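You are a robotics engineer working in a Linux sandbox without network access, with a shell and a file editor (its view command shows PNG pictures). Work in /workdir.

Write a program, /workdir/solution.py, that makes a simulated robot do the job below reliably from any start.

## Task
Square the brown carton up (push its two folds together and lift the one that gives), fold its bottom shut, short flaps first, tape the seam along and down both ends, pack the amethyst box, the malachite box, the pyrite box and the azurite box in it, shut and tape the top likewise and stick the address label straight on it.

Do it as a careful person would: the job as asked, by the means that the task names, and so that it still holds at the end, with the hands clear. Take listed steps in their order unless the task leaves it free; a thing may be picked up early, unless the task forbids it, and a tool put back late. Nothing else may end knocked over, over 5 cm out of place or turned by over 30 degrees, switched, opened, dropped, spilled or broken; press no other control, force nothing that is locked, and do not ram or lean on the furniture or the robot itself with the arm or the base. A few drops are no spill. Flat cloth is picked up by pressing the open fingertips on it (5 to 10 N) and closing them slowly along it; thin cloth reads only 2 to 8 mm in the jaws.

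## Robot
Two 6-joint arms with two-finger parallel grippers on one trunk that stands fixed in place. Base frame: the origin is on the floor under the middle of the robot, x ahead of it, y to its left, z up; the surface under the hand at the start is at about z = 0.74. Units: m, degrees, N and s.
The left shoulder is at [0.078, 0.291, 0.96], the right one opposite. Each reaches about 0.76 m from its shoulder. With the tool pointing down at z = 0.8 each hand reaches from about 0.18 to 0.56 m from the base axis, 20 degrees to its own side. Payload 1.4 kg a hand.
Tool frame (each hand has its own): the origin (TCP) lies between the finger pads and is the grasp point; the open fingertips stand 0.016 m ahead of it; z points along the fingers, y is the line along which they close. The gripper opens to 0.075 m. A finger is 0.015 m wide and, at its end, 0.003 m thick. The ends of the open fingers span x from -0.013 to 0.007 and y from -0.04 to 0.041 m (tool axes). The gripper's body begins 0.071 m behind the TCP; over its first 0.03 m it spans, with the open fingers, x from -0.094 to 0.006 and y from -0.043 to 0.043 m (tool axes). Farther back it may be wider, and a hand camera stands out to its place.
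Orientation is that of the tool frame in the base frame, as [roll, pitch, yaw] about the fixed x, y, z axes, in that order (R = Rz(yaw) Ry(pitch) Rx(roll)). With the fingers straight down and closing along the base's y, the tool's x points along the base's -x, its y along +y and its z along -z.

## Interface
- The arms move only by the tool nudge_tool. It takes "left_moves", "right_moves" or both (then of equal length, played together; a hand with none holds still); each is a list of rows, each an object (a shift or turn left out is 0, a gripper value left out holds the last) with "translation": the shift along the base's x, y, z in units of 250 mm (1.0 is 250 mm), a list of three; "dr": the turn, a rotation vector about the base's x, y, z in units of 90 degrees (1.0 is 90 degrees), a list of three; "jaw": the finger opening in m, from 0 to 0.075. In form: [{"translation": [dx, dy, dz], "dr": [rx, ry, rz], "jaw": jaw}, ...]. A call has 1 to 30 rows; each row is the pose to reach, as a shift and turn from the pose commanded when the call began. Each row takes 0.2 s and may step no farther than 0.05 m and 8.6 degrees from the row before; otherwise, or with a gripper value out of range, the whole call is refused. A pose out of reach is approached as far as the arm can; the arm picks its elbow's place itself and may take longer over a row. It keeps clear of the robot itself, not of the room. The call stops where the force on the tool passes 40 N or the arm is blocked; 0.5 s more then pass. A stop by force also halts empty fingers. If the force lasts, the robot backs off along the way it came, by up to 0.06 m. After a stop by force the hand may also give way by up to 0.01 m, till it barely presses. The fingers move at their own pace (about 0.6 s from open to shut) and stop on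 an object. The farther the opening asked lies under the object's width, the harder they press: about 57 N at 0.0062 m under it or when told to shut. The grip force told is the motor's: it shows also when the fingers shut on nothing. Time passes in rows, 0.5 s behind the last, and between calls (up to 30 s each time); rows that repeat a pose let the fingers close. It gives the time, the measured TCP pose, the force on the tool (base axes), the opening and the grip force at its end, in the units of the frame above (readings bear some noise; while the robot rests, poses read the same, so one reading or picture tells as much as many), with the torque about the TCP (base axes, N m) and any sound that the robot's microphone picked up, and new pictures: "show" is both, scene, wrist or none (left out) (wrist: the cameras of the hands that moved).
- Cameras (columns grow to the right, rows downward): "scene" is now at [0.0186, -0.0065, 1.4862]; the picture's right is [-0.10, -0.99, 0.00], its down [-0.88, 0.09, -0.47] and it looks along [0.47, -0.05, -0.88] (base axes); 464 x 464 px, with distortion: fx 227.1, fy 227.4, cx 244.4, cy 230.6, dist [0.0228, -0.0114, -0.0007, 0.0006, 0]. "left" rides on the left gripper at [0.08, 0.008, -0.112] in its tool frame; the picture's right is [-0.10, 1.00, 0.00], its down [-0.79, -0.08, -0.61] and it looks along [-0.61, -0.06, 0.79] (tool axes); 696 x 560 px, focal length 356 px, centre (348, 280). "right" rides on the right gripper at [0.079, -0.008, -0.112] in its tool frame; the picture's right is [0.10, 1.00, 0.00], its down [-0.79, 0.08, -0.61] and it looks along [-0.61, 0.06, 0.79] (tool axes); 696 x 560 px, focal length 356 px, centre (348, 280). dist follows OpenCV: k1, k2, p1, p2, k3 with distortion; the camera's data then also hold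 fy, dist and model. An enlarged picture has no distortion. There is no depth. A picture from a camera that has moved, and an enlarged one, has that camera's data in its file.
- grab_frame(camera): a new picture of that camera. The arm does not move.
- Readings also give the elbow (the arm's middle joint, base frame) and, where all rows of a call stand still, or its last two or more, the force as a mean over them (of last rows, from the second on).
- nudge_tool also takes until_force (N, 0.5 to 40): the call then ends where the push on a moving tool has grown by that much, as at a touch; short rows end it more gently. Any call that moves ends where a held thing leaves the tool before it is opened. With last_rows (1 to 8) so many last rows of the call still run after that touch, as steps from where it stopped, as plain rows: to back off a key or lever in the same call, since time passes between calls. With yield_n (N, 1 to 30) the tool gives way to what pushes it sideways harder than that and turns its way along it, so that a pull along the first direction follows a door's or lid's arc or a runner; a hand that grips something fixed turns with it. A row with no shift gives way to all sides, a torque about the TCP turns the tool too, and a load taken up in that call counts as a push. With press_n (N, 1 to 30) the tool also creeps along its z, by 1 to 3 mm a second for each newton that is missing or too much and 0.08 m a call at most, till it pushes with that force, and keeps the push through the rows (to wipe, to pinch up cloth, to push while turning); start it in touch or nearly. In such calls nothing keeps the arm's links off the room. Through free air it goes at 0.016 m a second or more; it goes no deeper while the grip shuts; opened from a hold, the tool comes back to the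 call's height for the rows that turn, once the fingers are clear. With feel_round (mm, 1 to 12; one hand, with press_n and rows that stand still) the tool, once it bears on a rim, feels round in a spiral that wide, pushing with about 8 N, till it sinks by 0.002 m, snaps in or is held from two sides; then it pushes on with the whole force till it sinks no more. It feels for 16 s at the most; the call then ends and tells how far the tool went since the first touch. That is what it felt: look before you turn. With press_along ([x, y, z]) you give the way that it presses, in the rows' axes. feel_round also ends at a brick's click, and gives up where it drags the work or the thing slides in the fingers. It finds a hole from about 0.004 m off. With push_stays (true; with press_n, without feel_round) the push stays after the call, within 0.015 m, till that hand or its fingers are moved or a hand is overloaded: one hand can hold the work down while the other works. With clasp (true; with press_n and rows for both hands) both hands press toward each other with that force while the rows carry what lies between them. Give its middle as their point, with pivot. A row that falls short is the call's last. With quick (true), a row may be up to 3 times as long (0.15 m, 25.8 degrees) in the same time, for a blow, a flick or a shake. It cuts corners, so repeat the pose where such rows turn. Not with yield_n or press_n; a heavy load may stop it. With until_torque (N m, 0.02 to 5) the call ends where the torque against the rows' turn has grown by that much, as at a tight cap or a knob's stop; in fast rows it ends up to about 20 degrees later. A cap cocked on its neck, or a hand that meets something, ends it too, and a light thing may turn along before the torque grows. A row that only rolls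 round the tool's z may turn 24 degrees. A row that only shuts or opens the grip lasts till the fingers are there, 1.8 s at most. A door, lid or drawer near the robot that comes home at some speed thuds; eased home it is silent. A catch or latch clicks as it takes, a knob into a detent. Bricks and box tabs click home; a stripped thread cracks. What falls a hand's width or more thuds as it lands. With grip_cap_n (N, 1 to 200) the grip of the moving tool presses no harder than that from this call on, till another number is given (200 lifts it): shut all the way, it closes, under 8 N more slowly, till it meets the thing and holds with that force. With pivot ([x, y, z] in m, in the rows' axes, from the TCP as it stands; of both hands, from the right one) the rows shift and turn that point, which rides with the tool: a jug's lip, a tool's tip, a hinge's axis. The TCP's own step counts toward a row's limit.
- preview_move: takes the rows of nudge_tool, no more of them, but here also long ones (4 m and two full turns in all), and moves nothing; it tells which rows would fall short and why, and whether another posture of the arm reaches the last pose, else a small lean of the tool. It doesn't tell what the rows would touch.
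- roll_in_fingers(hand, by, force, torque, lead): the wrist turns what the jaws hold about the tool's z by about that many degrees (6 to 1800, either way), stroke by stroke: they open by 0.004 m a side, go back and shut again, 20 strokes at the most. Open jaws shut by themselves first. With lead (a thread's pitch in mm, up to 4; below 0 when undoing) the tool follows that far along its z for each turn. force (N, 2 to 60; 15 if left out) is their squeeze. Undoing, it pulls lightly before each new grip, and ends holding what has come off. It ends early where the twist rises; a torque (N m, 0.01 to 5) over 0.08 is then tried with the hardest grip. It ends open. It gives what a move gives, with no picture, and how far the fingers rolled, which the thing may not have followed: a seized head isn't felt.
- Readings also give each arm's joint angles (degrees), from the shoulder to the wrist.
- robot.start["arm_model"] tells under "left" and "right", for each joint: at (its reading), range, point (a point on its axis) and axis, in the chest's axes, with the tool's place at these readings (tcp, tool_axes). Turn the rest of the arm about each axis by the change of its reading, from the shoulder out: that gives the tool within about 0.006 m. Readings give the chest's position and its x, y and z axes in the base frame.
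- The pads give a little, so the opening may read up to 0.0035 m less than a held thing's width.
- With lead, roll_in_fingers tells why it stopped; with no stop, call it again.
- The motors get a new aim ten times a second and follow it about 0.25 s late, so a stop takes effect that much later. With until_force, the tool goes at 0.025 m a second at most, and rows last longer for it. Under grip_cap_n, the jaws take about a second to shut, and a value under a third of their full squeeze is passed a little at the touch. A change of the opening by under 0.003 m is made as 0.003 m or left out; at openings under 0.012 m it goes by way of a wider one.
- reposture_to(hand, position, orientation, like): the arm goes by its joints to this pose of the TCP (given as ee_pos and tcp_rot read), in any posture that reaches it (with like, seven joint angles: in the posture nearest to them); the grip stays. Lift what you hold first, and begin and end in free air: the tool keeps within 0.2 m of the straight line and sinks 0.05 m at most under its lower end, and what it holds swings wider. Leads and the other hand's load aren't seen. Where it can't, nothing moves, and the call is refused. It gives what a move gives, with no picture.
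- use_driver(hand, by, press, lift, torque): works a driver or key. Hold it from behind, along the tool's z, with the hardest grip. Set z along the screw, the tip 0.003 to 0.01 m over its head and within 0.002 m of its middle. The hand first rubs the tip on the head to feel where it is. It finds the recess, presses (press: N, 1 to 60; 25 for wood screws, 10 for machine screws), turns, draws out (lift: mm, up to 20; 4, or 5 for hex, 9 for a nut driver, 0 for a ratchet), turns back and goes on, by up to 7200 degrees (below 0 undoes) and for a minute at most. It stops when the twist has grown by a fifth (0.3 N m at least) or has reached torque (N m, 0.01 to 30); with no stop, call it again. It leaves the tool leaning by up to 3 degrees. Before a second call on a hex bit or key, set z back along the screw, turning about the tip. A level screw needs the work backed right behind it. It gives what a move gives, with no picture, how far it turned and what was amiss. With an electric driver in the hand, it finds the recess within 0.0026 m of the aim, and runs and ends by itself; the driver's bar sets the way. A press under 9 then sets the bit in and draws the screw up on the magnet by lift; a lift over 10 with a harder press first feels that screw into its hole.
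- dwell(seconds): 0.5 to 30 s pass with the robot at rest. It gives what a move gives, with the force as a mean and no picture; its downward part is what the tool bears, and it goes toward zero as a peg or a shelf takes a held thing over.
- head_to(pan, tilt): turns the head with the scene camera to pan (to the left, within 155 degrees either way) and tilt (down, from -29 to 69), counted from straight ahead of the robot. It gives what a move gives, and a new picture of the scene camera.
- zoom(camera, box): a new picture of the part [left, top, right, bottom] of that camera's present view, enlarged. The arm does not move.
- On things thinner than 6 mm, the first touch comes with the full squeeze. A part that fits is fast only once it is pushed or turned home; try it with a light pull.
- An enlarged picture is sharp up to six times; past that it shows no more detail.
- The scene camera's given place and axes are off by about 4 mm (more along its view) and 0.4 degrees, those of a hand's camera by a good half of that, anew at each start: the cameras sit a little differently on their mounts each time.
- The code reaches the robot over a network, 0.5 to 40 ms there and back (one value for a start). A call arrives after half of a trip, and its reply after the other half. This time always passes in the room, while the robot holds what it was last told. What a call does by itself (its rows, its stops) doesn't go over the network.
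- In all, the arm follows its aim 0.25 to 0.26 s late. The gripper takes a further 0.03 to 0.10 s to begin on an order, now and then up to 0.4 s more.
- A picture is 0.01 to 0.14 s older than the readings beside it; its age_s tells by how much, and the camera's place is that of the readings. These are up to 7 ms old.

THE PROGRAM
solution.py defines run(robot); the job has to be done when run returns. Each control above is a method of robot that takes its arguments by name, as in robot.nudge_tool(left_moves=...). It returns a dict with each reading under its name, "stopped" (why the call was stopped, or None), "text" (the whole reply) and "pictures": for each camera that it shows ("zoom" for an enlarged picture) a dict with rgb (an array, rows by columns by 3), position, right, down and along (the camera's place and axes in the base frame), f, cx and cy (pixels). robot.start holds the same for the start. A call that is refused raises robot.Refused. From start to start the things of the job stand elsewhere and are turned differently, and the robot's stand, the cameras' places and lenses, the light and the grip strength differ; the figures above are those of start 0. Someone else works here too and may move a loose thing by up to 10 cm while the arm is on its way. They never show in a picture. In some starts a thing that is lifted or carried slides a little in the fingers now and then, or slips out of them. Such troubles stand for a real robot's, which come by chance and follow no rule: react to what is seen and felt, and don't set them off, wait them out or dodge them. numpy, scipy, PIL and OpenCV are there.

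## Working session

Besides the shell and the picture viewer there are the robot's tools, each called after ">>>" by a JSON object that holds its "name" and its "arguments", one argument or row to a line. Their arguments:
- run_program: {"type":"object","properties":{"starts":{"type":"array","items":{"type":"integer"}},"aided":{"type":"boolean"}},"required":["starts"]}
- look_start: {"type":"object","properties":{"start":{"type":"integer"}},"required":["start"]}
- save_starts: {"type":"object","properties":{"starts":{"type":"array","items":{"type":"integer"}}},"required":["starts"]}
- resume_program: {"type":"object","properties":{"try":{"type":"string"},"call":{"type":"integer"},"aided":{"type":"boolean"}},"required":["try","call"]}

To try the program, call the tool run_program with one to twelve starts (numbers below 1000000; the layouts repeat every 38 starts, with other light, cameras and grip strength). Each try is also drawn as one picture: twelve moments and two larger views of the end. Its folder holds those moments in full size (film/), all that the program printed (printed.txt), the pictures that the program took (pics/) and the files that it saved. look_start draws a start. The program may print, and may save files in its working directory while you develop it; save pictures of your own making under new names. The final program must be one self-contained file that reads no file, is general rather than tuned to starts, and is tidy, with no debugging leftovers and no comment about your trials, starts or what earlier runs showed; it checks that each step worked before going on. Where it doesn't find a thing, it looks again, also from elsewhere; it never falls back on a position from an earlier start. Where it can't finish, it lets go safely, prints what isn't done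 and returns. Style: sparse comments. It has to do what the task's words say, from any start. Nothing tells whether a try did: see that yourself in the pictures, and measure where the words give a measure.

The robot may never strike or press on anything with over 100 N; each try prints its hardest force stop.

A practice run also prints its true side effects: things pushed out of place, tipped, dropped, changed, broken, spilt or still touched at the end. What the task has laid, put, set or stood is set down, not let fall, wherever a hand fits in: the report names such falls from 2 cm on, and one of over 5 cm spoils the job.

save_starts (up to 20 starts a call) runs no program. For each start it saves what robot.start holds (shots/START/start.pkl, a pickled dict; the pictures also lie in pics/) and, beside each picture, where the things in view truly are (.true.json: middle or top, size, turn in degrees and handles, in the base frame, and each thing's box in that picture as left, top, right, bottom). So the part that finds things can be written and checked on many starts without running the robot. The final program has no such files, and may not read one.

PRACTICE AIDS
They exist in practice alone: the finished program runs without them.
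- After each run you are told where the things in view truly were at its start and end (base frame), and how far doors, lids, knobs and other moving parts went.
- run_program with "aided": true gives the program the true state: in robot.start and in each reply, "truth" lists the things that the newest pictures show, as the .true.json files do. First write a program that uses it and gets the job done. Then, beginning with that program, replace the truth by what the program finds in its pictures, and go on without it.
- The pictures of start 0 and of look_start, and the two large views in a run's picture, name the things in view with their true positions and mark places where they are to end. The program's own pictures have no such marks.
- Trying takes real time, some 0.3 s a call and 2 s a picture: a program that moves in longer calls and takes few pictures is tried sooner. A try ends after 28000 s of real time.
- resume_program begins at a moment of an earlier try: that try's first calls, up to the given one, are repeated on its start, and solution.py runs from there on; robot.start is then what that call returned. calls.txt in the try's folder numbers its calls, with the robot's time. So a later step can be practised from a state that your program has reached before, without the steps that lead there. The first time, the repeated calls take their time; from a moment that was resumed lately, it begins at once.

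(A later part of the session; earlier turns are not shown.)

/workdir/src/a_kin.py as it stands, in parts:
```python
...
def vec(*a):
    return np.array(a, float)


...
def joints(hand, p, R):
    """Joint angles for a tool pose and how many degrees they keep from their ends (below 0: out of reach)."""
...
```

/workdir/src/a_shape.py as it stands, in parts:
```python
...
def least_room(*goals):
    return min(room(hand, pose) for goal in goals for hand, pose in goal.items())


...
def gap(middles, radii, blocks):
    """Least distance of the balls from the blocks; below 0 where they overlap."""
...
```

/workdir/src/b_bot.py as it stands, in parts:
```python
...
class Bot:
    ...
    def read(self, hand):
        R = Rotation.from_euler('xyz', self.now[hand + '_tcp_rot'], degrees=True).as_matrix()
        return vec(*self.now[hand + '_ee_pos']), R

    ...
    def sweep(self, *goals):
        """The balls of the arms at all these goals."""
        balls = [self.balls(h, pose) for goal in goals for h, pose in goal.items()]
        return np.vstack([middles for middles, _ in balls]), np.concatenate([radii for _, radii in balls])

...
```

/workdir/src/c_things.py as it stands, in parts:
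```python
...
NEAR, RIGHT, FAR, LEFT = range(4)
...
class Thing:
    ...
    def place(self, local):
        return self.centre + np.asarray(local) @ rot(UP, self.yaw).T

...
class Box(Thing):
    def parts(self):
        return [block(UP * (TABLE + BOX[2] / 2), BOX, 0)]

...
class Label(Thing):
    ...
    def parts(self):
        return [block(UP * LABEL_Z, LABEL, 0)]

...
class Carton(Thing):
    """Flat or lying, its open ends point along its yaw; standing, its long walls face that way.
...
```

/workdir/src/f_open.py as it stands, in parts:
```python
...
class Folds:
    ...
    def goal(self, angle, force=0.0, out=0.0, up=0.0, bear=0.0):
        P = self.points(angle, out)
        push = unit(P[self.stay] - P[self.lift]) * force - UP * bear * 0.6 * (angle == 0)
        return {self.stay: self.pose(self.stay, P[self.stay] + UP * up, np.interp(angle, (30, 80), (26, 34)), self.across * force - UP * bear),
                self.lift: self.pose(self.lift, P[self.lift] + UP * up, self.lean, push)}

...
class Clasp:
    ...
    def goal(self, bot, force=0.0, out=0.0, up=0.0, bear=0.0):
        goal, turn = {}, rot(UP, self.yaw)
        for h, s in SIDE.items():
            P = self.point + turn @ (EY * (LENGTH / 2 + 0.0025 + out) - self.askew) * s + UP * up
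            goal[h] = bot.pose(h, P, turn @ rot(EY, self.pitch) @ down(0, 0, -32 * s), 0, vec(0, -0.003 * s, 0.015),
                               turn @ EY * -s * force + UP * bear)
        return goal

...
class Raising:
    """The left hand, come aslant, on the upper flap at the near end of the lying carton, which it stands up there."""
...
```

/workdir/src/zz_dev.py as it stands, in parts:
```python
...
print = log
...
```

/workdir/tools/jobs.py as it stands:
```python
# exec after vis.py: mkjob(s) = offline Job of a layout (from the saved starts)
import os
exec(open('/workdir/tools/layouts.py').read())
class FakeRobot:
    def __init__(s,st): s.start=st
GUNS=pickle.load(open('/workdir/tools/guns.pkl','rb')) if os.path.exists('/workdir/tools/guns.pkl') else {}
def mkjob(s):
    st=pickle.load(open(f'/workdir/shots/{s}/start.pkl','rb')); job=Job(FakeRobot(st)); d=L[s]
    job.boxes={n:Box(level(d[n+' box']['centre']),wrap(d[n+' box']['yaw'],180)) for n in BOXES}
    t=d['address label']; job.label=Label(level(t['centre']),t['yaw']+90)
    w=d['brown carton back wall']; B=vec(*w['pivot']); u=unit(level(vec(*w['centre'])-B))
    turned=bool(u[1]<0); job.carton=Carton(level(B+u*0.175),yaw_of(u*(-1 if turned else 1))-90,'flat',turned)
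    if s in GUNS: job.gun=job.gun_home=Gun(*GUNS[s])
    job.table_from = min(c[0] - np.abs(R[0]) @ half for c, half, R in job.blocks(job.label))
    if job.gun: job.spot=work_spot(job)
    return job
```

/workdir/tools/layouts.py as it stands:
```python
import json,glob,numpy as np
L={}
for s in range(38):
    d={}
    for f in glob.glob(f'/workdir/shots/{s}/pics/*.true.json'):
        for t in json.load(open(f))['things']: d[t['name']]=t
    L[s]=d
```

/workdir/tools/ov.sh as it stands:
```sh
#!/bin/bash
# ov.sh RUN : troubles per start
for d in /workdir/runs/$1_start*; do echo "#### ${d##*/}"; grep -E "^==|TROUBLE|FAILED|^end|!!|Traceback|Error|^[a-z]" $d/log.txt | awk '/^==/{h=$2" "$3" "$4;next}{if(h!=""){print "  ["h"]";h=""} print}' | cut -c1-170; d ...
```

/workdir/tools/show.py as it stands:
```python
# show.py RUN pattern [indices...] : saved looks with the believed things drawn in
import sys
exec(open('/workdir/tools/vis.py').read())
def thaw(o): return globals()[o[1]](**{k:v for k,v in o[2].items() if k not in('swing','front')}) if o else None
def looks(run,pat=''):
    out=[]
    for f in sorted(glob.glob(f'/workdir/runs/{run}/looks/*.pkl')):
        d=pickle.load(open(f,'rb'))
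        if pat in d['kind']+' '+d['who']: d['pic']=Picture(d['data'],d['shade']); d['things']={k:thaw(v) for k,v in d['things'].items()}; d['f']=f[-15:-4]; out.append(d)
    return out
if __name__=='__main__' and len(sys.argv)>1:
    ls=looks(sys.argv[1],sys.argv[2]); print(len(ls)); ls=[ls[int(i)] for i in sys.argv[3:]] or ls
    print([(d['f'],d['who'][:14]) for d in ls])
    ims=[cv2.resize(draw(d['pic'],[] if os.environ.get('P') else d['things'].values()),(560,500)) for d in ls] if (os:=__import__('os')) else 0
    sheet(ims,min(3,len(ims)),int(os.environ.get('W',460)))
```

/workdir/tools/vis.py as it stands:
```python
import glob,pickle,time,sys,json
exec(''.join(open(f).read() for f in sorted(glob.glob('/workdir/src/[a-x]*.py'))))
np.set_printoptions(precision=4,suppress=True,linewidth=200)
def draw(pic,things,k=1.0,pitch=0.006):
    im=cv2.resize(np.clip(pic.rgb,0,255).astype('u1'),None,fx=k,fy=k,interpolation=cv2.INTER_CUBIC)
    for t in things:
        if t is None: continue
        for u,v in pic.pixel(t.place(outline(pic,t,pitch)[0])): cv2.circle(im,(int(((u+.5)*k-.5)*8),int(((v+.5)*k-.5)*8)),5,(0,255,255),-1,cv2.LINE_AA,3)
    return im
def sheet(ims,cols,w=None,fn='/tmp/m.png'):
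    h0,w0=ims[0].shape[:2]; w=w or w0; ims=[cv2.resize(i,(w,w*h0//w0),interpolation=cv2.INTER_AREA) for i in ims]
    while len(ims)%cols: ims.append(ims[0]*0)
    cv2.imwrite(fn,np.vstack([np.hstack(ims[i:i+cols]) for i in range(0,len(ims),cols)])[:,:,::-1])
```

```bash
cd /workdir && bash tools/ov.sh 109 | cut -c1-170
```

```text
#### 109_start44
  [2 square_up t=15.5]
  TROUBLE: something lies under the fingers
  [13 tape_end t=939.3]
  TROUBLE: the tape did not take
  TROUBLE: the tape did not take
  TROUBLE: the tape did not take
  TROUBLE: the tape did not take
  TROUBLE: the tape did not take
  [17 return_gun t=1906.3]
end 1928.4  W? B?/90/?/? T?/108/?/91
#### 109_start47
  [6 tape_end t=246.9]
  TROUBLE: a move ended early: stopped in row 23 (right hand): the held thing left the tool; the commanded pose is now the measured one
  TROUBLE: a move ended early: stopped in row 25 (right hand): the held thing left the tool; the commanded pose is now the measured one
  [13 tape_end t=1020.8]
  TROUBLE: a move ended early: stopped in row 19 (right hand): the held thing left the tool; the commanded pose is now the measured one
  TROUBLE: a move ended early: stopped in row 13 (right hand): the held thing left the tool; the commanded pose is now the measured one
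  TROUBLE: a move ended early: stopped in row 1 (right hand): the held thing left the tool; the commanded pose is now the measured one
  TROUBLE: the tape gun is held up
  [17 return_gun t=1724.8]
end 1746.3 C[324 -228 790] y-61 t90 W? B?/?/90/90 T102/100/91/91
#### 109_start49
  [17 return_gun t=1356.7]
end 1379.2 C[360 -174 834] W? B?/?/90/90 T102/102/91/91
#### 109_start53
  [12 fold_long_flaps t=882.6]
   !! reach travel<travel<hover<fold_long_flaps right 1 [-11.  52.  63.  87.  43.  48.]
   !! reach settle<hover<fold_long_flaps right 1 [-11.  52.  63.  87.  43.  48.]
  [17 return_gun t=1288.6]
end 1311.7 C[362 -174 790] y-70 t90 W? B?/90/?/90 T101/100/91/91
#### 109_start55
  [17 return_gun t=1278.2]
end 1299.7 C[368 -70 790] y-62 t90 W? B?/?/?/? T?/99/?/91
#### 109_start56
  [17 return_gun t=1269.0]
end 1291.7 C[352 -118 790] y-74 t90 W? B?/90/?/90 T?/103/?/91
#### 109_start60
  [6 tape_end t=303.8]
  TROUBLE: a move ended early: stopped in row 15 (right hand): the held thing left the tool; the commanded pose is now the measured one
  [17 return_gun t=1260.7]
end 1284.6 C[384 -110 790] y-89 t90 W? B?/?/?/? T?/?/?/91
#### 109_start62
  [3 stand_up t=184.8]
  TROUBLE: the flap is not in the fingers
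  TROUBLE: the carton is not as expected
  TROUBLE: the carton is not as expected
  TROUBLE: the carton is not as expected
  TROUBLE: the carton is not as expected
  TROUBLE: the carton is not as expected
FAILED Trouble('gave up')
#### 109_start64
  [14 turn_round t=951.5]
  TROUBLE: the carton did not turn round
  TROUBLE: the carton did not turn round
  TROUBLE: the carton did not turn round
  TROUBLE: the carton did not turn round
  TROUBLE: the carton did not turn round
  TROUBLE: the carton did not turn round
FAILED Trouble('gave up')
#### 109_start65
  [17 return_gun t=1203.3]
end 1225.9  y-90 t90 W? B?/?/?/? T?/99/?/?
#### 109_start68
  [2 square_up t=14.7]
  TROUBLE: a move ended early: stopped in row 11 (left hand): the held thing left the tool; the commanded pose is now the measured one
  [5 fold_long_flaps t=279.6]
  TROUBLE: a long flap still stands up
  [8 tape_end t=556.6]
  TROUBLE: a move ended early: stopped in row 2 (right hand): the held thing left the tool; the commanded pose is now the measured one
  [17 return_gun t=1443.6]
end 1465.6 C[344 -89 790] y-62 t90 W? B?/?/?/90 T?/98/?/90
#### 109_start72
  [9 turn_upright t=572.9]
  TROUBLE: the carton is not as expected
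  TROUBLE: the carton is not as expected
  TROUBLE: the carton is not as expected
  TROUBLE: the carton is not as expected
  TROUBLE: the carton is not as expected
  TROUBLE: the carton is not as expected
FAILED Trouble('gave up')
```

```bash
cd /workdir && cut -c1-170 runs/109_start62/log.txt | head -50; awk '$1>95' runs/109_start62/moves.txt | cut -c1-150 | head -70
```

```text
== 0 survey t=0.0
  cam [-3 -5] flat [420 -190] 7 False spot [370 -100] edge 0.19 gun [378 -456] 18
== 1 calibrate t=5.5
  offsets [-1 -18 0] [-4 -2 0]
== 2 square_up t=14.7
   lies flat [378 -456] 18 
   gun 0.83 [13 -1 -11] -2
   carry 0
   take azurite Grip(hand='left', turn=0, lean=0, side=0, depth=0.014) [2 1 0] 0.77 [-0 1 -0]
   take pyrite Grip(hand='left', turn=0, lean=15, side=0, depth=0.014) [5 -5 5] 0.77 [-1 -1 -2]
   folds [350 -100] 12 21 found [348 -100] 12 21
  185 see square_up ly[330 -31] y11 s-3 sc0.60 err[-2 -1] C[329 -35 814] y-79 t0 W92 B0/-0/?/? T?/?/?/?
== 3 stand_up t=184.8
  190 see hover<take_by_ends<slide<r ly[330 -31] y11 s-3 sc0.61 err[-2 -2] C[328 -34 814] y-79 t0 W92 B0/-0/?/0 T1/-0/?/0
  200 see slide<raise_up<stand_up ly[397 -117] y3 s0 sc0.57 err[-1 0] C[396 -122 814] y-88 t0 W90 B0/-0/?/? T-0/-0/?/0
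  208 see hover<raise_up<stand_up ly[397 -131] y3 s8 sc0.50 err[-1 -2] C[396 -134 812] y-87 t0 W80 B0/-0/0/0 T-0/?/?/0
  TROUBLE: the flap is not in the fingers
  232 see recognise<recover bo[397 -186] y-4 s0 sc0.24 err[40 -284] C[354 92 814] y178 t0 W? B?/-0/1/-1 T?/?/?/?
  232 see recognise<recover bo[476 -164] y-4 s-13 sc0.27 err[119 -262] C[354 92 814] y178 t0 W? B?/-0/1/-1 T?/?/?/?
  232 see recognise<recover ly[309 -186] y-0 s-8 sc0.28 err[-48 -284] C[354 92 814] y178 t0 W? B?/-0/1/-1 T?/?/?/?
  TROUBLE: the carton is not as expected
  243 see recognise<recover bo[397 -185] y-4 s3 sc0.23 err[40 -283] C[354 92 814] y178 t0 W? B?/-0/1/-1 T?/?/?/?
  243 see recognise<recover bo[479 -162] y-3 s-19 sc0.27 err[122 -260] C[354 92 814] y178 t0 W? B?/-0/1/-1 T?/?/?/?
  243 see recognise<recover ly[309 -189] y0 s-11 sc0.27 err[-47 -287] C[354 92 814] y178 t0 W? B?/-0/1/-1 T?/?/?/?
  TROUBLE: the carton is not as expected
  254 see recognise<recover bo[397 -186] y-4 s0 sc0.24 err[40 -284] C[354 92 814] y178 t0 W? B?/-0/1/-1 T?/?/?/?
  254 see recognise<recover bo[476 -164] y-5 s-13 sc0.27 err[119 -262] C[354 92 814] y178 t0 W? B?/-0/1/-1 T?/?/?/?
  254 see recognise<recover ly[309 -218] y0 s24 sc0.27 err[-48 -316] C[354 92 814] y178 t0 W? B?/-0/1/-1 T?/?/?/?
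  TROUBLE: the carton is not as expected
  263 see recognise<recover bo[397 -186] y-4 s0 sc0.24 err[40 -284] C[354 92 814] y178 t0 W? B?/-0/1/-1 T?/?/?/?
  263 see recognise<recover bo[484 -165] y-2 s-8 sc0.27 err[127 -263] C[354 92 814] y178 t0 W? B?/-0/1/-1 T?/?/?/?
  263 see recognise<recover ly[309 -182] y-0 s-5 sc0.27 err[-48 -280] C[354 92 814] y178 t0 W? B?/-0/1/-1 T?/?/?/?
  TROUBLE: the carton is not as expected
  272 see recognise<recover bo[397 -187] y-4 s0 sc0.24 err[40 -285] C[354 92 814] y178 t0 W? B?/-0/1/-1 T?/?/?/?
  272 see recognise<recover bo[483 -166] y-2 s-8 sc0.27 err[126 -263] C[354 92 814] y178 t0 W? B?/-0/1/-1 T?/?/?/?
  272 see recognise<recover ly[309 -186] y-0 s-8 sc0.27 err[-48 -284] C[354 92 814] y178 t0 W? B?/-0/1/-1 T?/?/?/?
  TROUBLE: the carton is not as expected
FAILED Trouble('gave up')
C[354 92 814] y178 t0 W? B?/-0/1/-1 T?/?/?/?
97 travel<travel<put_box<clear_bo l[484 225 807] e[-2 0 -1] w45   C[371 -200 746] y-84 t0 W2 B0/-0/0/0 T0/?/0/? 
99 put_box<clear_boxes<come_to_fo l[489 225 754] e[3 -1 10] w45   C[371 -200 746] y-84 t0 W2 B0/-0/0/0 T0/?/0/? 
101 grip<put_box<clear_boxes<come_ l[487 225 748] e[2 -1 4] w70   C[371 -200 746] y-84 t0 W2 B0/-0/0/0 T0/?/0/? 
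102 put_box<clear_boxes<come_to_fo l[484 226 808] e[-2 1 -5] w70   C[371 -200 746] y-84 t0 W2 B0/-0/0/0 T0/?/0/? 
106 travel<travel<park<look_round< l[143 505 931] e[-1 1 0] w70 r[149 -484 928] e[2 -1 -3] w60   C[415 -196 746] y-84 t0 W? B?/-0/0/0 T?/?/?/? 
123 travel<travel<slide_flat<come_ l[384 -109 788] e[1 -2 3] w58 r[400 -278 782] e[-2 0 -3] w0   C[415 -196 746] y-84 t0 W2 B0/-0/0/0 T0/?/0/? 
124 settle<slide_flat<come_to_fold l[380 -107 783] e[-2 0 -3] w47 r[403 -278 784] e[0 0 -1] w0   C[415 -196 746] y-84 t0 W2 B0/-0/0/0 T0/?/0/? 
127 slide_flat<come_to_folds<push_ l[381 -100 766] e[9 -10 32] w3 r[403 -280 755] e[6 2 8] w0   C[416 -200 746] y-84 t0 W2 B0/-0/0/0 T0/?/0/? 
130 slide_flat<come_to_folds<push_ l[300 -19 756] e[19 -26 19] w0 r[329 -184 755] e[7 -1 4] w0   C[349 -130 746] y-78 t0 W2 B0/-0/0/0 T0/?/0/? 
133 slide_flat<come_to_folds<push_ l[302 -20 788] e[-4 3 -7] w0 r[340 -188 793] e[-2 2 -2] w0   C[349 -130 746] y-78 t0 W2 B0/-0/0/0 T0/?/0/? 
134 travel<travel<come_to_folds<pu l[306 95 798] e[-2 0 -6] w0 r[391 -300 807] e[-1 -1 1] w12   C[349 -130 746] y-78 t0 W2 B0/-0/?/0 T0/?/0/0 
135 settle<come_to_folds<push_open l[309 95 803] e[1 0 -0] w0   C[349 -130 746] y-78 t0 W2 B0/-0/?/0 T0/?/0/0 
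136 travel<travel<slide_flat<come_ l[308 -47 787] e[2 1 3] w0 r[344 -216 784] e[1 -1 -0] w0   C[349 -130 746] y-78 t0 W2 B0/-0/0/0 T0/?/0/? 
137 settle<slide_flat<come_to_fold l[306 -47 784] e[1 1 -0] w0   C[349 -130 746] y-78 t0 W2 B0/-0/0/0 T0/?/0/? 
139 slide_flat<come_to_folds<push_ l[307 -49 758] e[3 -10 17] w0 r[345 -217 755] e[3 3 7] w0   C[349 -130 746] y-78 t0 W2 B0/-0/0/0 T0/?/0/? 
141 slide_flat<come_to_folds<push_ l[304 -18 756] e[6 -28 23] w0 r[341 -179 756] e[1 -1 2] w0   C[345 -104 746] y-78 t0 W2 B0/-0/0/0 T0/?/0/? 
143 slide_flat<come_to_folds<push_ l[303 -22 789] e[-3 1 -5] w0 r[340 -187 794] e[-1 3 -1] w0   C[345 -104 746] y-78 t0 W2 B0/-0/0/0 T0/?/0/? 
145 travel<travel<come_to_folds<pu l[306 95 799] e[-2 1 -5] w0 r[392 -298 806] e[-0 2 0] w12   C[345 -104 746] y-78 t0 W2 B0/-0/0/? T0/?/0/0 
146 settle<come_to_folds<push_open l[309 95 804] e[-0 1 0] w0   C[345 -104 746] y-78 t0 W2 B0/-0/0/? T0/?/0/0 
147 push_open<square_up l[311 94 759] e[3 -1 4] w0 r[391 -298 761] e[2 2 3] w12   C[345 -104 746] y-78 t0 W2 B0/-0/0/? T0/?/0/0 
148 push_open<square_up l[310 92 747] e[2 -2 12] w0 r[392 -299 747] e[3 1 9] w12   C[345 -104 746] y-78 t0 W2 B0/-0/0/? T0/?/0/0 
150 push_open<square_up l[314 73 751] e[-14 23 -6] w0 r[386 -278 749] e[17 -27 -2] w12   C[345 -106 746] y-79 t0 W2 B0/-0/0/? T0/?/0/0 
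152 push_open<square_up l[315 73 752] e[-27 48 -27] w0 r[385 -276 757] e[27 -50 -22] w11   C[344 -106 750] y-79 t0 W5 B0/-0/0/? T0/?/0/0 
153 push_open<square_up l[317 72 752] e[-37 71 -50] w0 r[384 -274 761] e[37 -70 -32] w10   C[344 -105 752] y-79 t0 W6 B0/-0/0/? T0/?/0/0 
154 push_open<square_up l[316 72 752] e[-33 62 -42] w0 r[385 -271 784] e[32 -58 -23] w11   C[344 -103 764] y-79 t0 W16 B0/-0/0/? T0/?/0/0 
155 push_open<square_up l[317 74 750] e[-24 45 -27] w0 r[381 -257 816] e[20 -38 -12] w11   C[342 -94 780] y-79 t0 W31 B0/-0/0/? T0/?/0/0 
156 push_open<square_up l[316 75 750] e[-15 29 -16] w0 r[377 -238 843] e[11 -25 -7] w12   C[340 -85 794] y-79 t0 W45 B0/-0/0/? T0/?/0/0 
158 push_open<square_up l[315 77 750] e[-5 12 -2] w0 r[355 -134 884] e[2 -6 -2] w12   C[328 -32 816] y-79 t1 W96 B0/-0/0/? T0/?/0/0 
160 push_open<square_up r[356 -132 882] e[2 1 13] w12   C[328 -30 814] y-79 t1 W97 B0/-0/0/? T3/?/0/0 
161 push_open<square_up l[309 97 799] e[2 -2 3] w0   C[328 -28 813] y-79 t0 W98 B0/-0/?/0 T1/?/0/0 
164 travel<travel<park<push_open<s l[148 501 933] e[4 -2 2] w0   C[328 -28 813] y-79 t0 W98 B?/-0/0/0 T1/?/0/0 
167 push_open<square_up r[337 -52 845] e[3 -3 17] w12   C[320 11 793] y-79 t0 W135 B0/-0/0/0 T?/?/0/0 
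182 push_open<square_up r[362 -167 931] e[0 0 -4] w12   C[328 -34 814] y-79 t0 W92 B?/-0/0/0 T1/?/0/0 
185 travel<travel<park<square_up l[147 502 933] e[3 -2 2] w0 r[150 -484 932] e[2 0 1] w12   C[329 -35 814] y-79 t0 W92 B0/-0/?/? T?/?/?/? 
189 travel<travel<hover<take_by_en l[309 102 849] e[2 -2 5] w0 r[360 -165 846] e[1 0 2] w0   C[328 -34 814] y-79 t0 W92 B0/-0/?/0 T1/-0/?/0 
190 settle<hover<take_by_ends<slid l[306 103 843] e[-1 -2 -0] w0   C[328 -34 814] y-79 t0 W92 B0/-0/?/0 T1/-0/?/0 
192 take_by_ends<slide<raise_up<st l[309 100 814] e[1 1 1] w0 r[361 -160 817] e[3 0 3] w0   C[328 -34 814] y-79 t0 W92 B0/-0/?/0 T1/-0/?/0 
192 settle<take_by_ends<slide<rais r[358 -159 813] e[0 0 -0] w0   C[328 -34 814] y-79 t0 W92 B0/-0/?/0 T1/-0/?/0 
194 take_by_ends<slide<raise_up<st l[310 81 813] e[-8 14 -11] w0 r[351 -140 811] e[1 -10 -7] w0   C[328 -34 814] y-79 t0 W92 B0/-0/0/0 T1/-0/?/? 
197 slide<raise_up<stand_up l[409 -7 814] e[-0 15 -9] w0 r[402 -229 810] e[-3 -8 -7] w0   C[395 -122 816] y-88 t1 W90 B0/-0/?/0 T-0/-0/0/? 
199 let_go<slide<raise_up<stand_up l[406 17 809] e[-2 0 -4] w0 r[406 -256 811] e[-2 1 -3] w0   C[396 -122 814] y-88 t0 W90 B0/-0/?/? T-0/-0/0/? 
200 let_go<slide<raise_up<stand_up l[405 27 837] e[-3 -0 -7] w0 r[404 -267 836] e[-4 1 -7] w0   C[396 -122 814] y-88 t0 W90 B0/-0/?/? T-0/-0/?/0 
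203 travel<travel<park<raise_up<st r[149 -485 930] e[1 -1 -1] w0   C[396 -122 814] y-88 t0 W90 B0/?/0/0 T-0/?/0/0 
208 travel<travel<hover<raise_up<s l[264 -40 926] e[2 1 1] w70   C[396 -134 812] y-87 t0 W80 B0/-0/0/0 T-0/?/?/0 
210 raise_up<stand_up l[278 -71 910] e[-0 2 -0] w70   C[396 -134 812] y-87 t0 W80 B0/-0/0/0 T-0/?/?/0 
212 raise_up<stand_up l[307 -108 892] e[-2 2 -1] w70   C[396 -134 812] y-87 t0 W80 B0/-0/0/0 T-0/?/?/0 
216 grip<raise_up<stand_up l[309 -112 898] e[1 -2 5] w34   C[396 -135 814] y-87 t1 W79 B0/-0/1/3 T-0/?/?/0 
220 raise_up<stand_up l[386 -104 968] e[-3 2 -10] w34   C[442 -130 846] y-85 t19 W81 B0/-0/1/0 T-0/?/?/0 
221 grip<raise_up<stand_up l[386 -104 968] e[-3 2 -10] w33   C[442 -130 846] y-85 t19 W81 B0/-0/1/0 T-0/?/?/0 
222 draw_back<try_to<let_go_safely l[385 -103 966] e[-1 1 -7] w33   C[442 -129 846] y-85 t18 W82 B0/-0/1/-0 T-0/?/?/0 
223 grip<draw_back<try_to<let_go_s l[385 -103 966] e[-2 1 -7] w45   C[441 -129 843] y-86 t17 W82 B0/-0/1/-0 T-0/?/?/0 
225 draw_back<try_to<let_go_safely l[357 -66 982] e[1 1 -5] w45   C[406 -102 850] y-91 t21 W82 B0/-0/1/-0 T-0/?/?/0 
226 draw_back<try_to<let_go_safely l[354 -64 1018] e[-2 3 -10] w45   C[394 -96 866] y-86 t34 W82 B0/-0/1/-1 T-0/?/?/0 
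227 draw_back<try_to<let_go_safely r[146 -484 931] e[-1 1 -3] w0   C[394 -96 866] y-86 t34 W82 B0/-0/1/-1 T-0/?/?/0 
232 travel<travel<park<try_to<let_ l[143 505 930] e[-1 2 -1] w45 r[147 -484 930] e[-1 -1 -1] w0   C[354 92 814] y178 t0 W? B?/-0/1/-1 T?/?/?/? 
240 draw_back<try_to<let_go_safely l[142 507 934] e[-1 1 -1] w45    y178 t0 W? B?/-0/?/-1 T?/?/?/? 
242 grip<draw_back<try_to<let_go_s l[142 507 934] e[-1 1 -1] w57    y178 t0 W? B?/-0/?/-1 T?/?/?/? 
242 draw_back<try_to<let_go_safely r[145 -484 931] e[-2 1 -4] w0    y178 t0 W? B?/-0/?/-1 T?/?/?/? 
243 travel<travel<park<try_to<let_ l[144 506 931] e[-0 2 1] w57 r[146 -484 929] e[-1 -0 -2] w0   C[354 92 814] y178 t0 W? B?/-0/1/-1 T?/?/?/? 
251 draw_back<try_to<let_go_safely l[144 506 935] e[-0 1 -2] w57    y178 t0 W? B?/-0/?/-1 T?/?/?/? 
252 grip<draw_back<try_to<let_go_s l[144 506 935] e[-0 1 -2] w69    y178 t0 W? B?/-0/?/-1 T?/?/?/? 
253 draw_back<try_to<let_go_safely r[145 -482 930] e[-1 2 -4] w0    y178 t0 W? B?/-0/?/-1 T?/?/?/? 
254 travel<travel<park<try_to<let_ l[145 505 930] e[1 1 -1] w69 r[146 -484 929] e[-1 -0 -2] w0   C[354 92 814] y178 t0 W? B?/-0/1/-1 T?/?/?/? 
261 draw_back<try_to<let_go_safely l[145 505 933] e[-0 1 -2] w69   C[354 92 814] y178 t0 W? B?/-0/1/-1 T?/?/?/? 
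262 draw_back<try_to<let_go_safely r[145 -482 930] e[-2 2 -4] w0   C[354 92 814] y178 t0 W? B?/-0/1/-1 T?/?/?/? 
262 travel<travel<park<try_to<let_ l[144 504 929] e[0 1 -1] w69 r[147 -483 928] e[-1 0 -3] w0   C[354 92 814] y178 t0 W? B?/-0/1/-1 T?/?/?/? 
263 settle<try_to<let_go_safely<re r[147 -483 930] e[-1 0 -1] w0   C[354 92 814] y178 t0 W? B?/-0/1/-1 T?/?/?/? 
270 draw_back<try_to<let_go_safely l[144 503 933] e[-1 -1 -2] w69   C[354 92 814] y178 t0 W? B?/-0/1/-1 T?/?/?/? 
271 draw_back<try_to<let_go_safely r[146 -483 932] e[-1 1 -3] w0   C[354 92 814] y178 t0 W? B?/-0/1/-1 T?/?/?/? 
272 travel<travel<park<try_to<let_ l[144 504 930] e[-0 0 -1] w69 r[147 -485 932] e[-1 -1 1] w0   C[354 92 814] y178 t0 W? B?/-0/1/-1 T?/?/?/? 
```

```bash
cd /workdir && ls runs/109_start62/film | head -20; P=1 python3 tools/show.py 109_start62 '' | cut -c1-1500; grep -n -E "^(20[0-9]|21[0-9]|22[0-2])|: (20[0-9]|21[0-9]|22[0-2])" runs/109_start62/calls.txt | head; tail -c 1500 runs/109_start62/calls.txt
```

```text
00_0s.png
01_29s.png
02_40s.png
03_64s.png
04_83s.png
05_99s.png
06_123s.png
07_147s.png
08_178s.png
09_212s.png
10_240s.png
11_280s.png
43
[('00005.5_000', 'views<search<l'), ('00005.5_001', 'views<search<l'), ('00005.5_002', 'views<search<l'), ('00005.5_003', 'views<search<l'), ('00005.5_004', 'views<search<l'), ('00005.5_005', 'views<search<l'), ('00005.5_006', 'find<look_roun'), ('00005.5_007', 'survey'), ('00013.0_008', 'calibrate'), ('00014.7_009', 'calibrate'), ('00029.7_010', 'take_gun<move_'), ('00049.3_011', 'views<search<l'), ('00049.3_012', 'views<search<l'), ('00049.3_013', 'views<search<l'), ('00049.3_014', 'find<look_roun'), ('00050.9_015', 'plan_move<clea'), ('00056.5_016', 'come_over_box<'), ('00058.9_017', 'take_box<clear'), ('00077.2_018', 'plan_move<clea'),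 ('00083.8_019', 'come_over_box<'), ('00087.0_020', 'take_box<clear'), ('00106.0_021', 'views<search<l'), ('00106.0_022', 'views<search<l'), ('00106.0_023', 'views<search<l'), ('00106.0_024', 'find<look_roun'), ('00134.9_025', 'come_to_folds<'), ('00145.5_026', 'come_to_folds<'), ('00145.5_027', 'boxes_stay<com'), ('00184.8_028', 'see_carton<squ'), ('00190.1_029', 'see_carton<hov'), ('00200.0_030', 'see_carton<sli'), ('00208.4_031', 'see_carton<hov'), ('00232.5_032', 'see_carton<rec'), ('00232.5_033', 'see_carton<rec'), ('00243.0_034', 'see_carton<rec'), ('00243.0_035', 'see_carton<rec'), ('00253.7_036', 'see_carton<rec'), ('00253.7_037', 'see_carton<rec'), ('00263.0_038', 'see_carton<rec'), ('00263.0_039', 'see_carton<rec'), ('00271.6_040', 'see_carton<rec'), ('00271.6_041', 'see_carton<rec'), ('00280.3_042', '')]
85 146.9 s nudge_tool
86 148.0 s nudge_tool
87 150.3 s nudge_tool
88 151.7 s nudge_tool
89 152.8 s nudge_tool
90 153.7 s nudge_tool
91 154.8 s nudge_tool
92 155.8 s nudge_tool
93 158.3 s nudge_tool
94 159.6 s nudge_tool
95 160.9 s nudge_tool
96 164.3 s nudge_tool
97 167.2 s nudge_tool
98 177.7 s dwell
99 181.8 s nudge_tool
100 184.8 s nudge_tool
101 184.8 s zoom
102 189.4 s nudge_tool
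103 190.1 s nudge_tool
104 190.1 s zoom
105 191.8 s nudge_tool
106 192.5 s nudge_tool
107 194.3 s nudge_tool
108 197.4 s nudge_tool
109 199.0 s nudge_tool
110 200.0 s nudge_tool
111 200.0 s zoom
112 203.3 s nudge_tool
113 208.4 s nudge_tool
114 208.5 s zoom
115 210.1 s nudge_tool
116 211.6 s nudge_tool
117 215.9 s nudge_tool
118 219.6 s nudge_tool
119 220.9 s nudge_tool
120 221.7 s nudge_tool
121 223.2 s nudge_tool
122 224.7 s nudge_tool
123 226.0 s nudge_tool
124 226.8 s nudge_tool
125 232.5 s nudge_tool
126 232.5 s zoom
127 233.4 s zoom
128 240.1 s nudge_tool
129 241.6 s nudge_tool
130 242.3 s nudge_tool
131 243.0 s nudge_tool
132 243.1 s zoom
133 244.0 s zoom
134 250.7 s nudge_tool
135 252.2 s nudge_tool
136 252.9 s nudge_tool
137 253.7 s nudge_tool
138 253.7 s zoom
139 254.6 s zoom
140 260.9 s nudge_tool
141 261.6 s nudge_tool
142 262.3 s nudge_tool
143 263.0 s nudge_tool
144 263.0 s zoom
145 263.9 s zoom
146 270.2 s nudge_tool
147 270.9 s nudge_tool
148 271.6 s nudge_tool
149 271.7 s zoom
150 272.6 s zoom
151 278.9 s nudge_tool
152 279.6 s nudge_tool
153 280.3 s nudge_tool
154 280.3 s zoom
```

View /workdir/runs/109_start62/film.png

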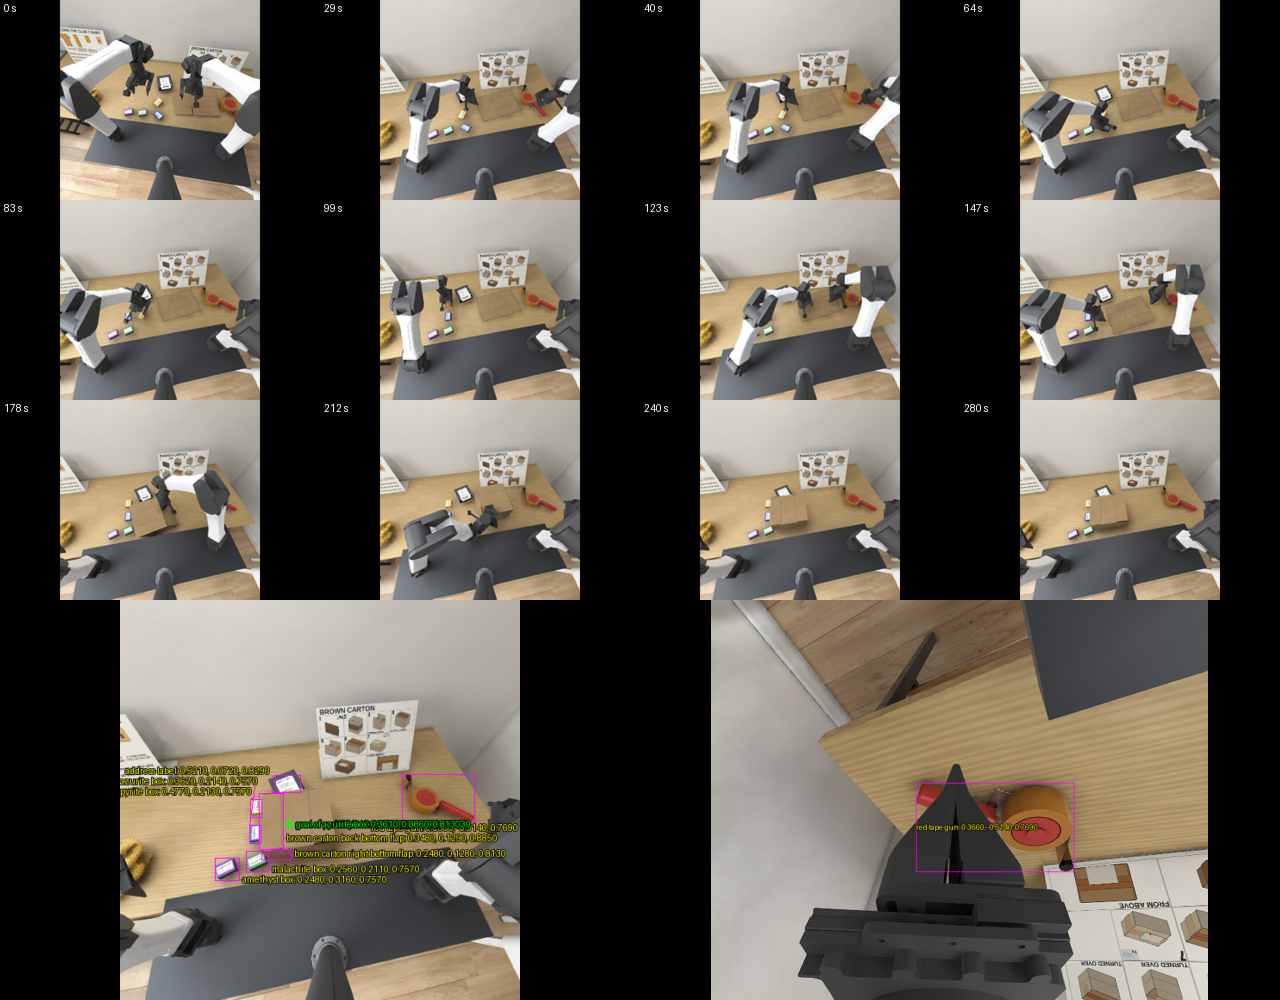

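```bash
cd /workdir && cat > /tmp/r.py <<'E'
import sys; sys.argv=sys.argv[:1]
exec(open('/workdir/tools/show.py').read())
ls=looks('109_start62','see_carton')
ims=[draw(d['pic'],[]) for d in ls[2:4]]
f=cv2.imread('runs/109_start62/film/09_212s.png')[:,:,::-1]; print(f.shape)
h=f.shape[0]; c=f[int(h*.3):int(h*.75),int(h*.25):int(h*.7)]
ims.append(cv2.resize(c,(464,464),interpolation=cv2.INTER_CUBIC))
sheet(ims,3,500)
E
python3 /tmp/r.py; grep -h -E "hover<raise_up" runs/10[89]_start*/log.txt | cut -c1-120 | awk '{print $4,$5,$6,$7,$8}' | head -50; grep -h "grip<raise_up" runs/109_start*/moves.txt | awk '{print $9}' | tr '\n' ' '
```

```text
(400, 640, 3)
ly[393 -175] y-1 s-5 sc0.48
ly[383 -157] y1 s0 sc0.53
ly[371 -132] y-1 s-3 sc0.59
ly[368 -125] y-1 s0 sc0.62
ly[381 -106] y2 s0 sc0.71
ly[397 -69] y0 s3 sc0.57
ly[378 -83] y2 s0 sc0.56
ly[366 -97] y-2 s-3 sc0.59
ly[397 -71] y-1 s5 sc0.52
ly[375 -80] y0 s0 sc0.59
ly[395 -80] y1 s0 sc0.50
ly[393 -71] y1 s0 sc0.62
ly[390 -99] y-3 s-3 sc0.54
ly[433 -93] y4 s0 sc0.55
ly[379 -66] y-11 s-3 sc0.56
ly[384 -67] y-1 s0 sc0.59
ly[362 -103] y-0 s-3 sc0.62
ly[386 -73] y0 s0 sc0.65
ly[393 -59] y0 s-3 sc0.56
ly[382 -89] y5 s0 sc0.59
ly[381 -89] y4 s0 sc0.62
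ly[395 -213] y1 s-8 sc0.51
ly[393 -147] y1 s-3 sc0.50
ly[389 -131] y-2 s0 sc0.59
ly[365 -210] y1 s-8 sc0.55
ly[365 -210] y1 s-8 sc0.54
ly[355 -202] y-0 s0 sc0.56
ly[372 -145] y2 s-5 sc0.48
ly[369 -130] y-2 s0 sc0.58
ly[360 -109] y-4 s-3 sc0.57
ly[378 -117] y0 s0 sc0.68
ly[394 -68] y1 s3 sc0.58
ly[385 -77] y2 s0 sc0.64
ly[369 -82] y-2 s-3 sc0.53
ly[396 -137] y-0 s-3 sc0.54
ly[420 -128] y-0 s0 sc0.60
ly[397 -131] y3 s8 sc0.50
ly[384 -81] y-11 s-3 sc0.58
ly[384 -97] y-9 s-3 sc0.56
ly[373 -67] y-2 s0 sc0.63
ly[355 -159] y-14 s-3 sc0.58
ly[351 -84] y2 s0 sc0.61
ly[464 -52] y1 s0 sc0.53
w9 w3 w5 w3 w9 w3 w9 w3 w10 w3 w11 w3 w9 w3 w4 w3 w6 w3 w5 w3 w12 w3 w12 w3 w9 w3 w34 w33 w3 w3 w7 w3 w4 w3 w7 w3 w7 w3 w33 w3 
```

View /tmp/m.png

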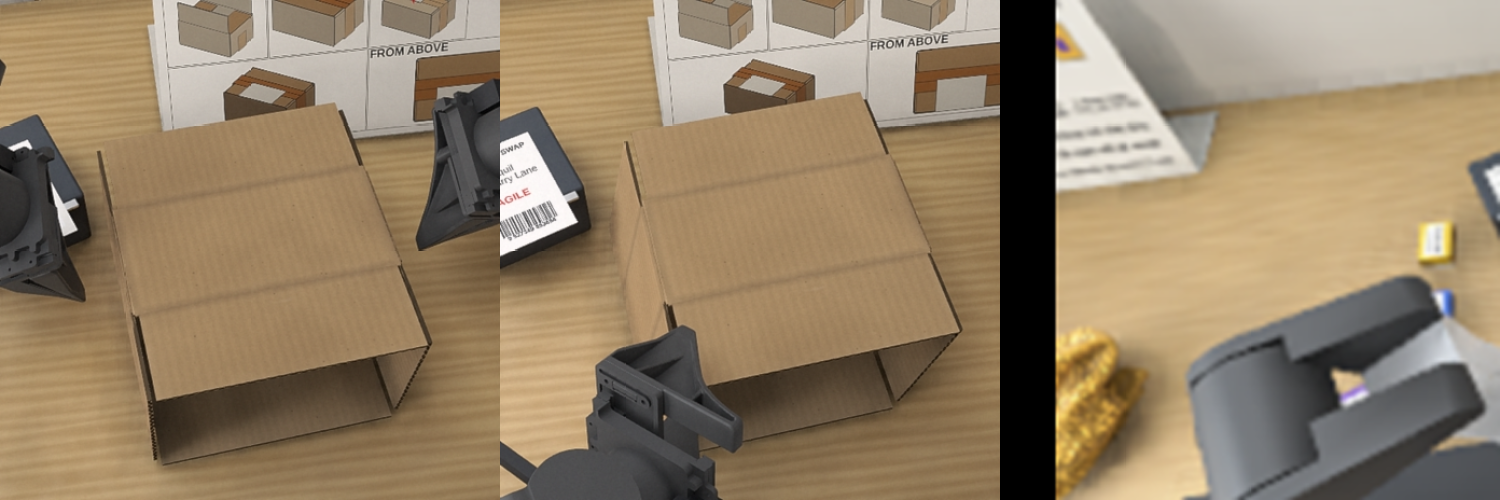

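```bash
cd /workdir && cat > /tmp/r.py <<'E'
import sys; sys.argv=sys.argv[:1]
exec(open('/workdir/tools/vis.py').read()); exec(open('/workdir/tools/jobs.py').read())
job=mkjob(24); bot=job.bot
for c in ((0.397,-0.118),(0.385,-0.07),(0.38,-0.14),(0.37,-0.2),(0.42,-0.128),(0.464,-0.052)):
  ly=Carton(vec(*c,0),0,'lying'); th=Carton(vec(c[0]-0.025,c[1]+0.01,0),0,'bottom up')
  side=[(ly.place(p[0]),p[1],p[2]) for i,p in enumerate(ly.parts()) if i//3 in (LEFT,RIGHT)]
  for a in (-39,-45,-51,-57):
    r=Raising(ly,th,a)
    print(c,a,'reach',[round(least_room(g)) for g in (r.goal(bot,0,0,0.075,0.07),r.goal(bot,0,-0.012,0,0.07),r.goal(bot,92,0.016))],'side',[round(1000*gap(*bot.sweep(r.goal(bot,0,u,b,0.07)),side)) for u,b in ((0,0.075),(-0.008,0.05),(-0.012,0))], joints('left',*r.goal(bot,0,0,0.075,0.07)['left'][:2])[0].round())
E
python3 /tmp/r.py
```

```text
(0.397, -0.118) -39 reach [25, 16, 5] side [50, 47, 47] [ 80.   4. 150. -40. 126. -59.]
(0.397, -0.118) -45 reach [19, 17, 24] side [42, 40, 42] [ 76.   3. 156. -49. 117. -63.]
(0.397, -0.118) -51 reach [15, 19, 43] side [34, 33, 34] [ 71.   3. 160. -57. 107. -65.]
(0.397, -0.118) -57 reach [11, 19, 43] side [26, 26, 25] [ 65.   5. 164. -65.  96. -67.]
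(0.385, -0.07) -39 reach [15, 16, 26] side [50, 47, 47] [ 81.  -7. 160. -39. 127. -59.]
(0.385, -0.07) -45 reach [9, 15, 35] side [42, 40, 42] [ 76.  -9. 166. -48. 117. -63.]
(0.385, -0.07) -51 reach [4, 15, 44] side [34, 33, 34] [ 70.  -9. 171. -56. 106. -66.]
(0.385, -0.07) -57 reach [1, 13, 40] side [26, 26, 25] [ 62.  -6. 174. -65.  93. -68.]
(0.38, -0.14) -39 reach [30, 16, 6] side [50, 47, 47] [ 84.   8. 145. -38. 130. -57.]
(0.38, -0.14) -45 reach [24, 15, 26] side [42, 40, 42] [ 81.   6. 151. -47. 121. -61.]
(0.38, -0.14) -51 reach [18, 15, 46] side [34, 33, 34] [ 77.   6. 157. -56. 112. -64.]
(0.38, -0.14) -57 reach [14, 13, 45] side [26, 26, 25] [ 71.   7. 161. -64. 102. -66.]
(0.37, -0.2) -39 reach [33, 9, -20] side [50, 47, 47] [ 87.  18. 131. -33. 132. -55.]
(0.37, -0.2) -45 reach [29, 11, 1] side [42, 40, 42] [ 84.  16. 137. -42. 125. -59.]
(0.37, -0.2) -51 reach [25, 14, 23] side [34, 33, 34] [ 81.  15. 143. -51. 116. -62.]
(0.37, -0.2) -57 reach [20, 13, 45] side [26, 26, 25] [ 77.  16. 148. -60. 107. -64.]
(0.42, -0.128) -39 reach [28, 25, -17] side [50, 47, 47] [ 76.   7. 147. -41. 122. -61.]
(0.42, -0.128) -45 reach [23, 25, 2] side [42, 40, 42] [ 72.   6. 152. -49. 113. -64.]
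(0.42, -0.128) -51 reach [19, 25, 21] side [34, 33, 34] [ 67.   6. 156. -57. 103. -66.]
(0.42, -0.128) -57 reach [16, 22, 41] side [26, 26, 25] [ 61.   8. 159. -64.  92. -68.]
(0.464, -0.052) -39 reach [16, 29, -22] side [50, 47, 47] [ 60.  -4. 159. -45. 108. -67.]
(0.464, -0.052) -45 reach [12, 26, -7] side [42, 40, 42] [ 54.  -4. 163. -52.  96. -70.]
(0.464, -0.052) -51 reach [10, 22, 9] side [34, 33, 34] [ 47.  -2. 165. -58.  84. -72.]
(0.464, -0.052) -57 reach [9, 18, 25] side [26, 26, 25] [ 40.   2. 166. -64.  71. -73.]
```

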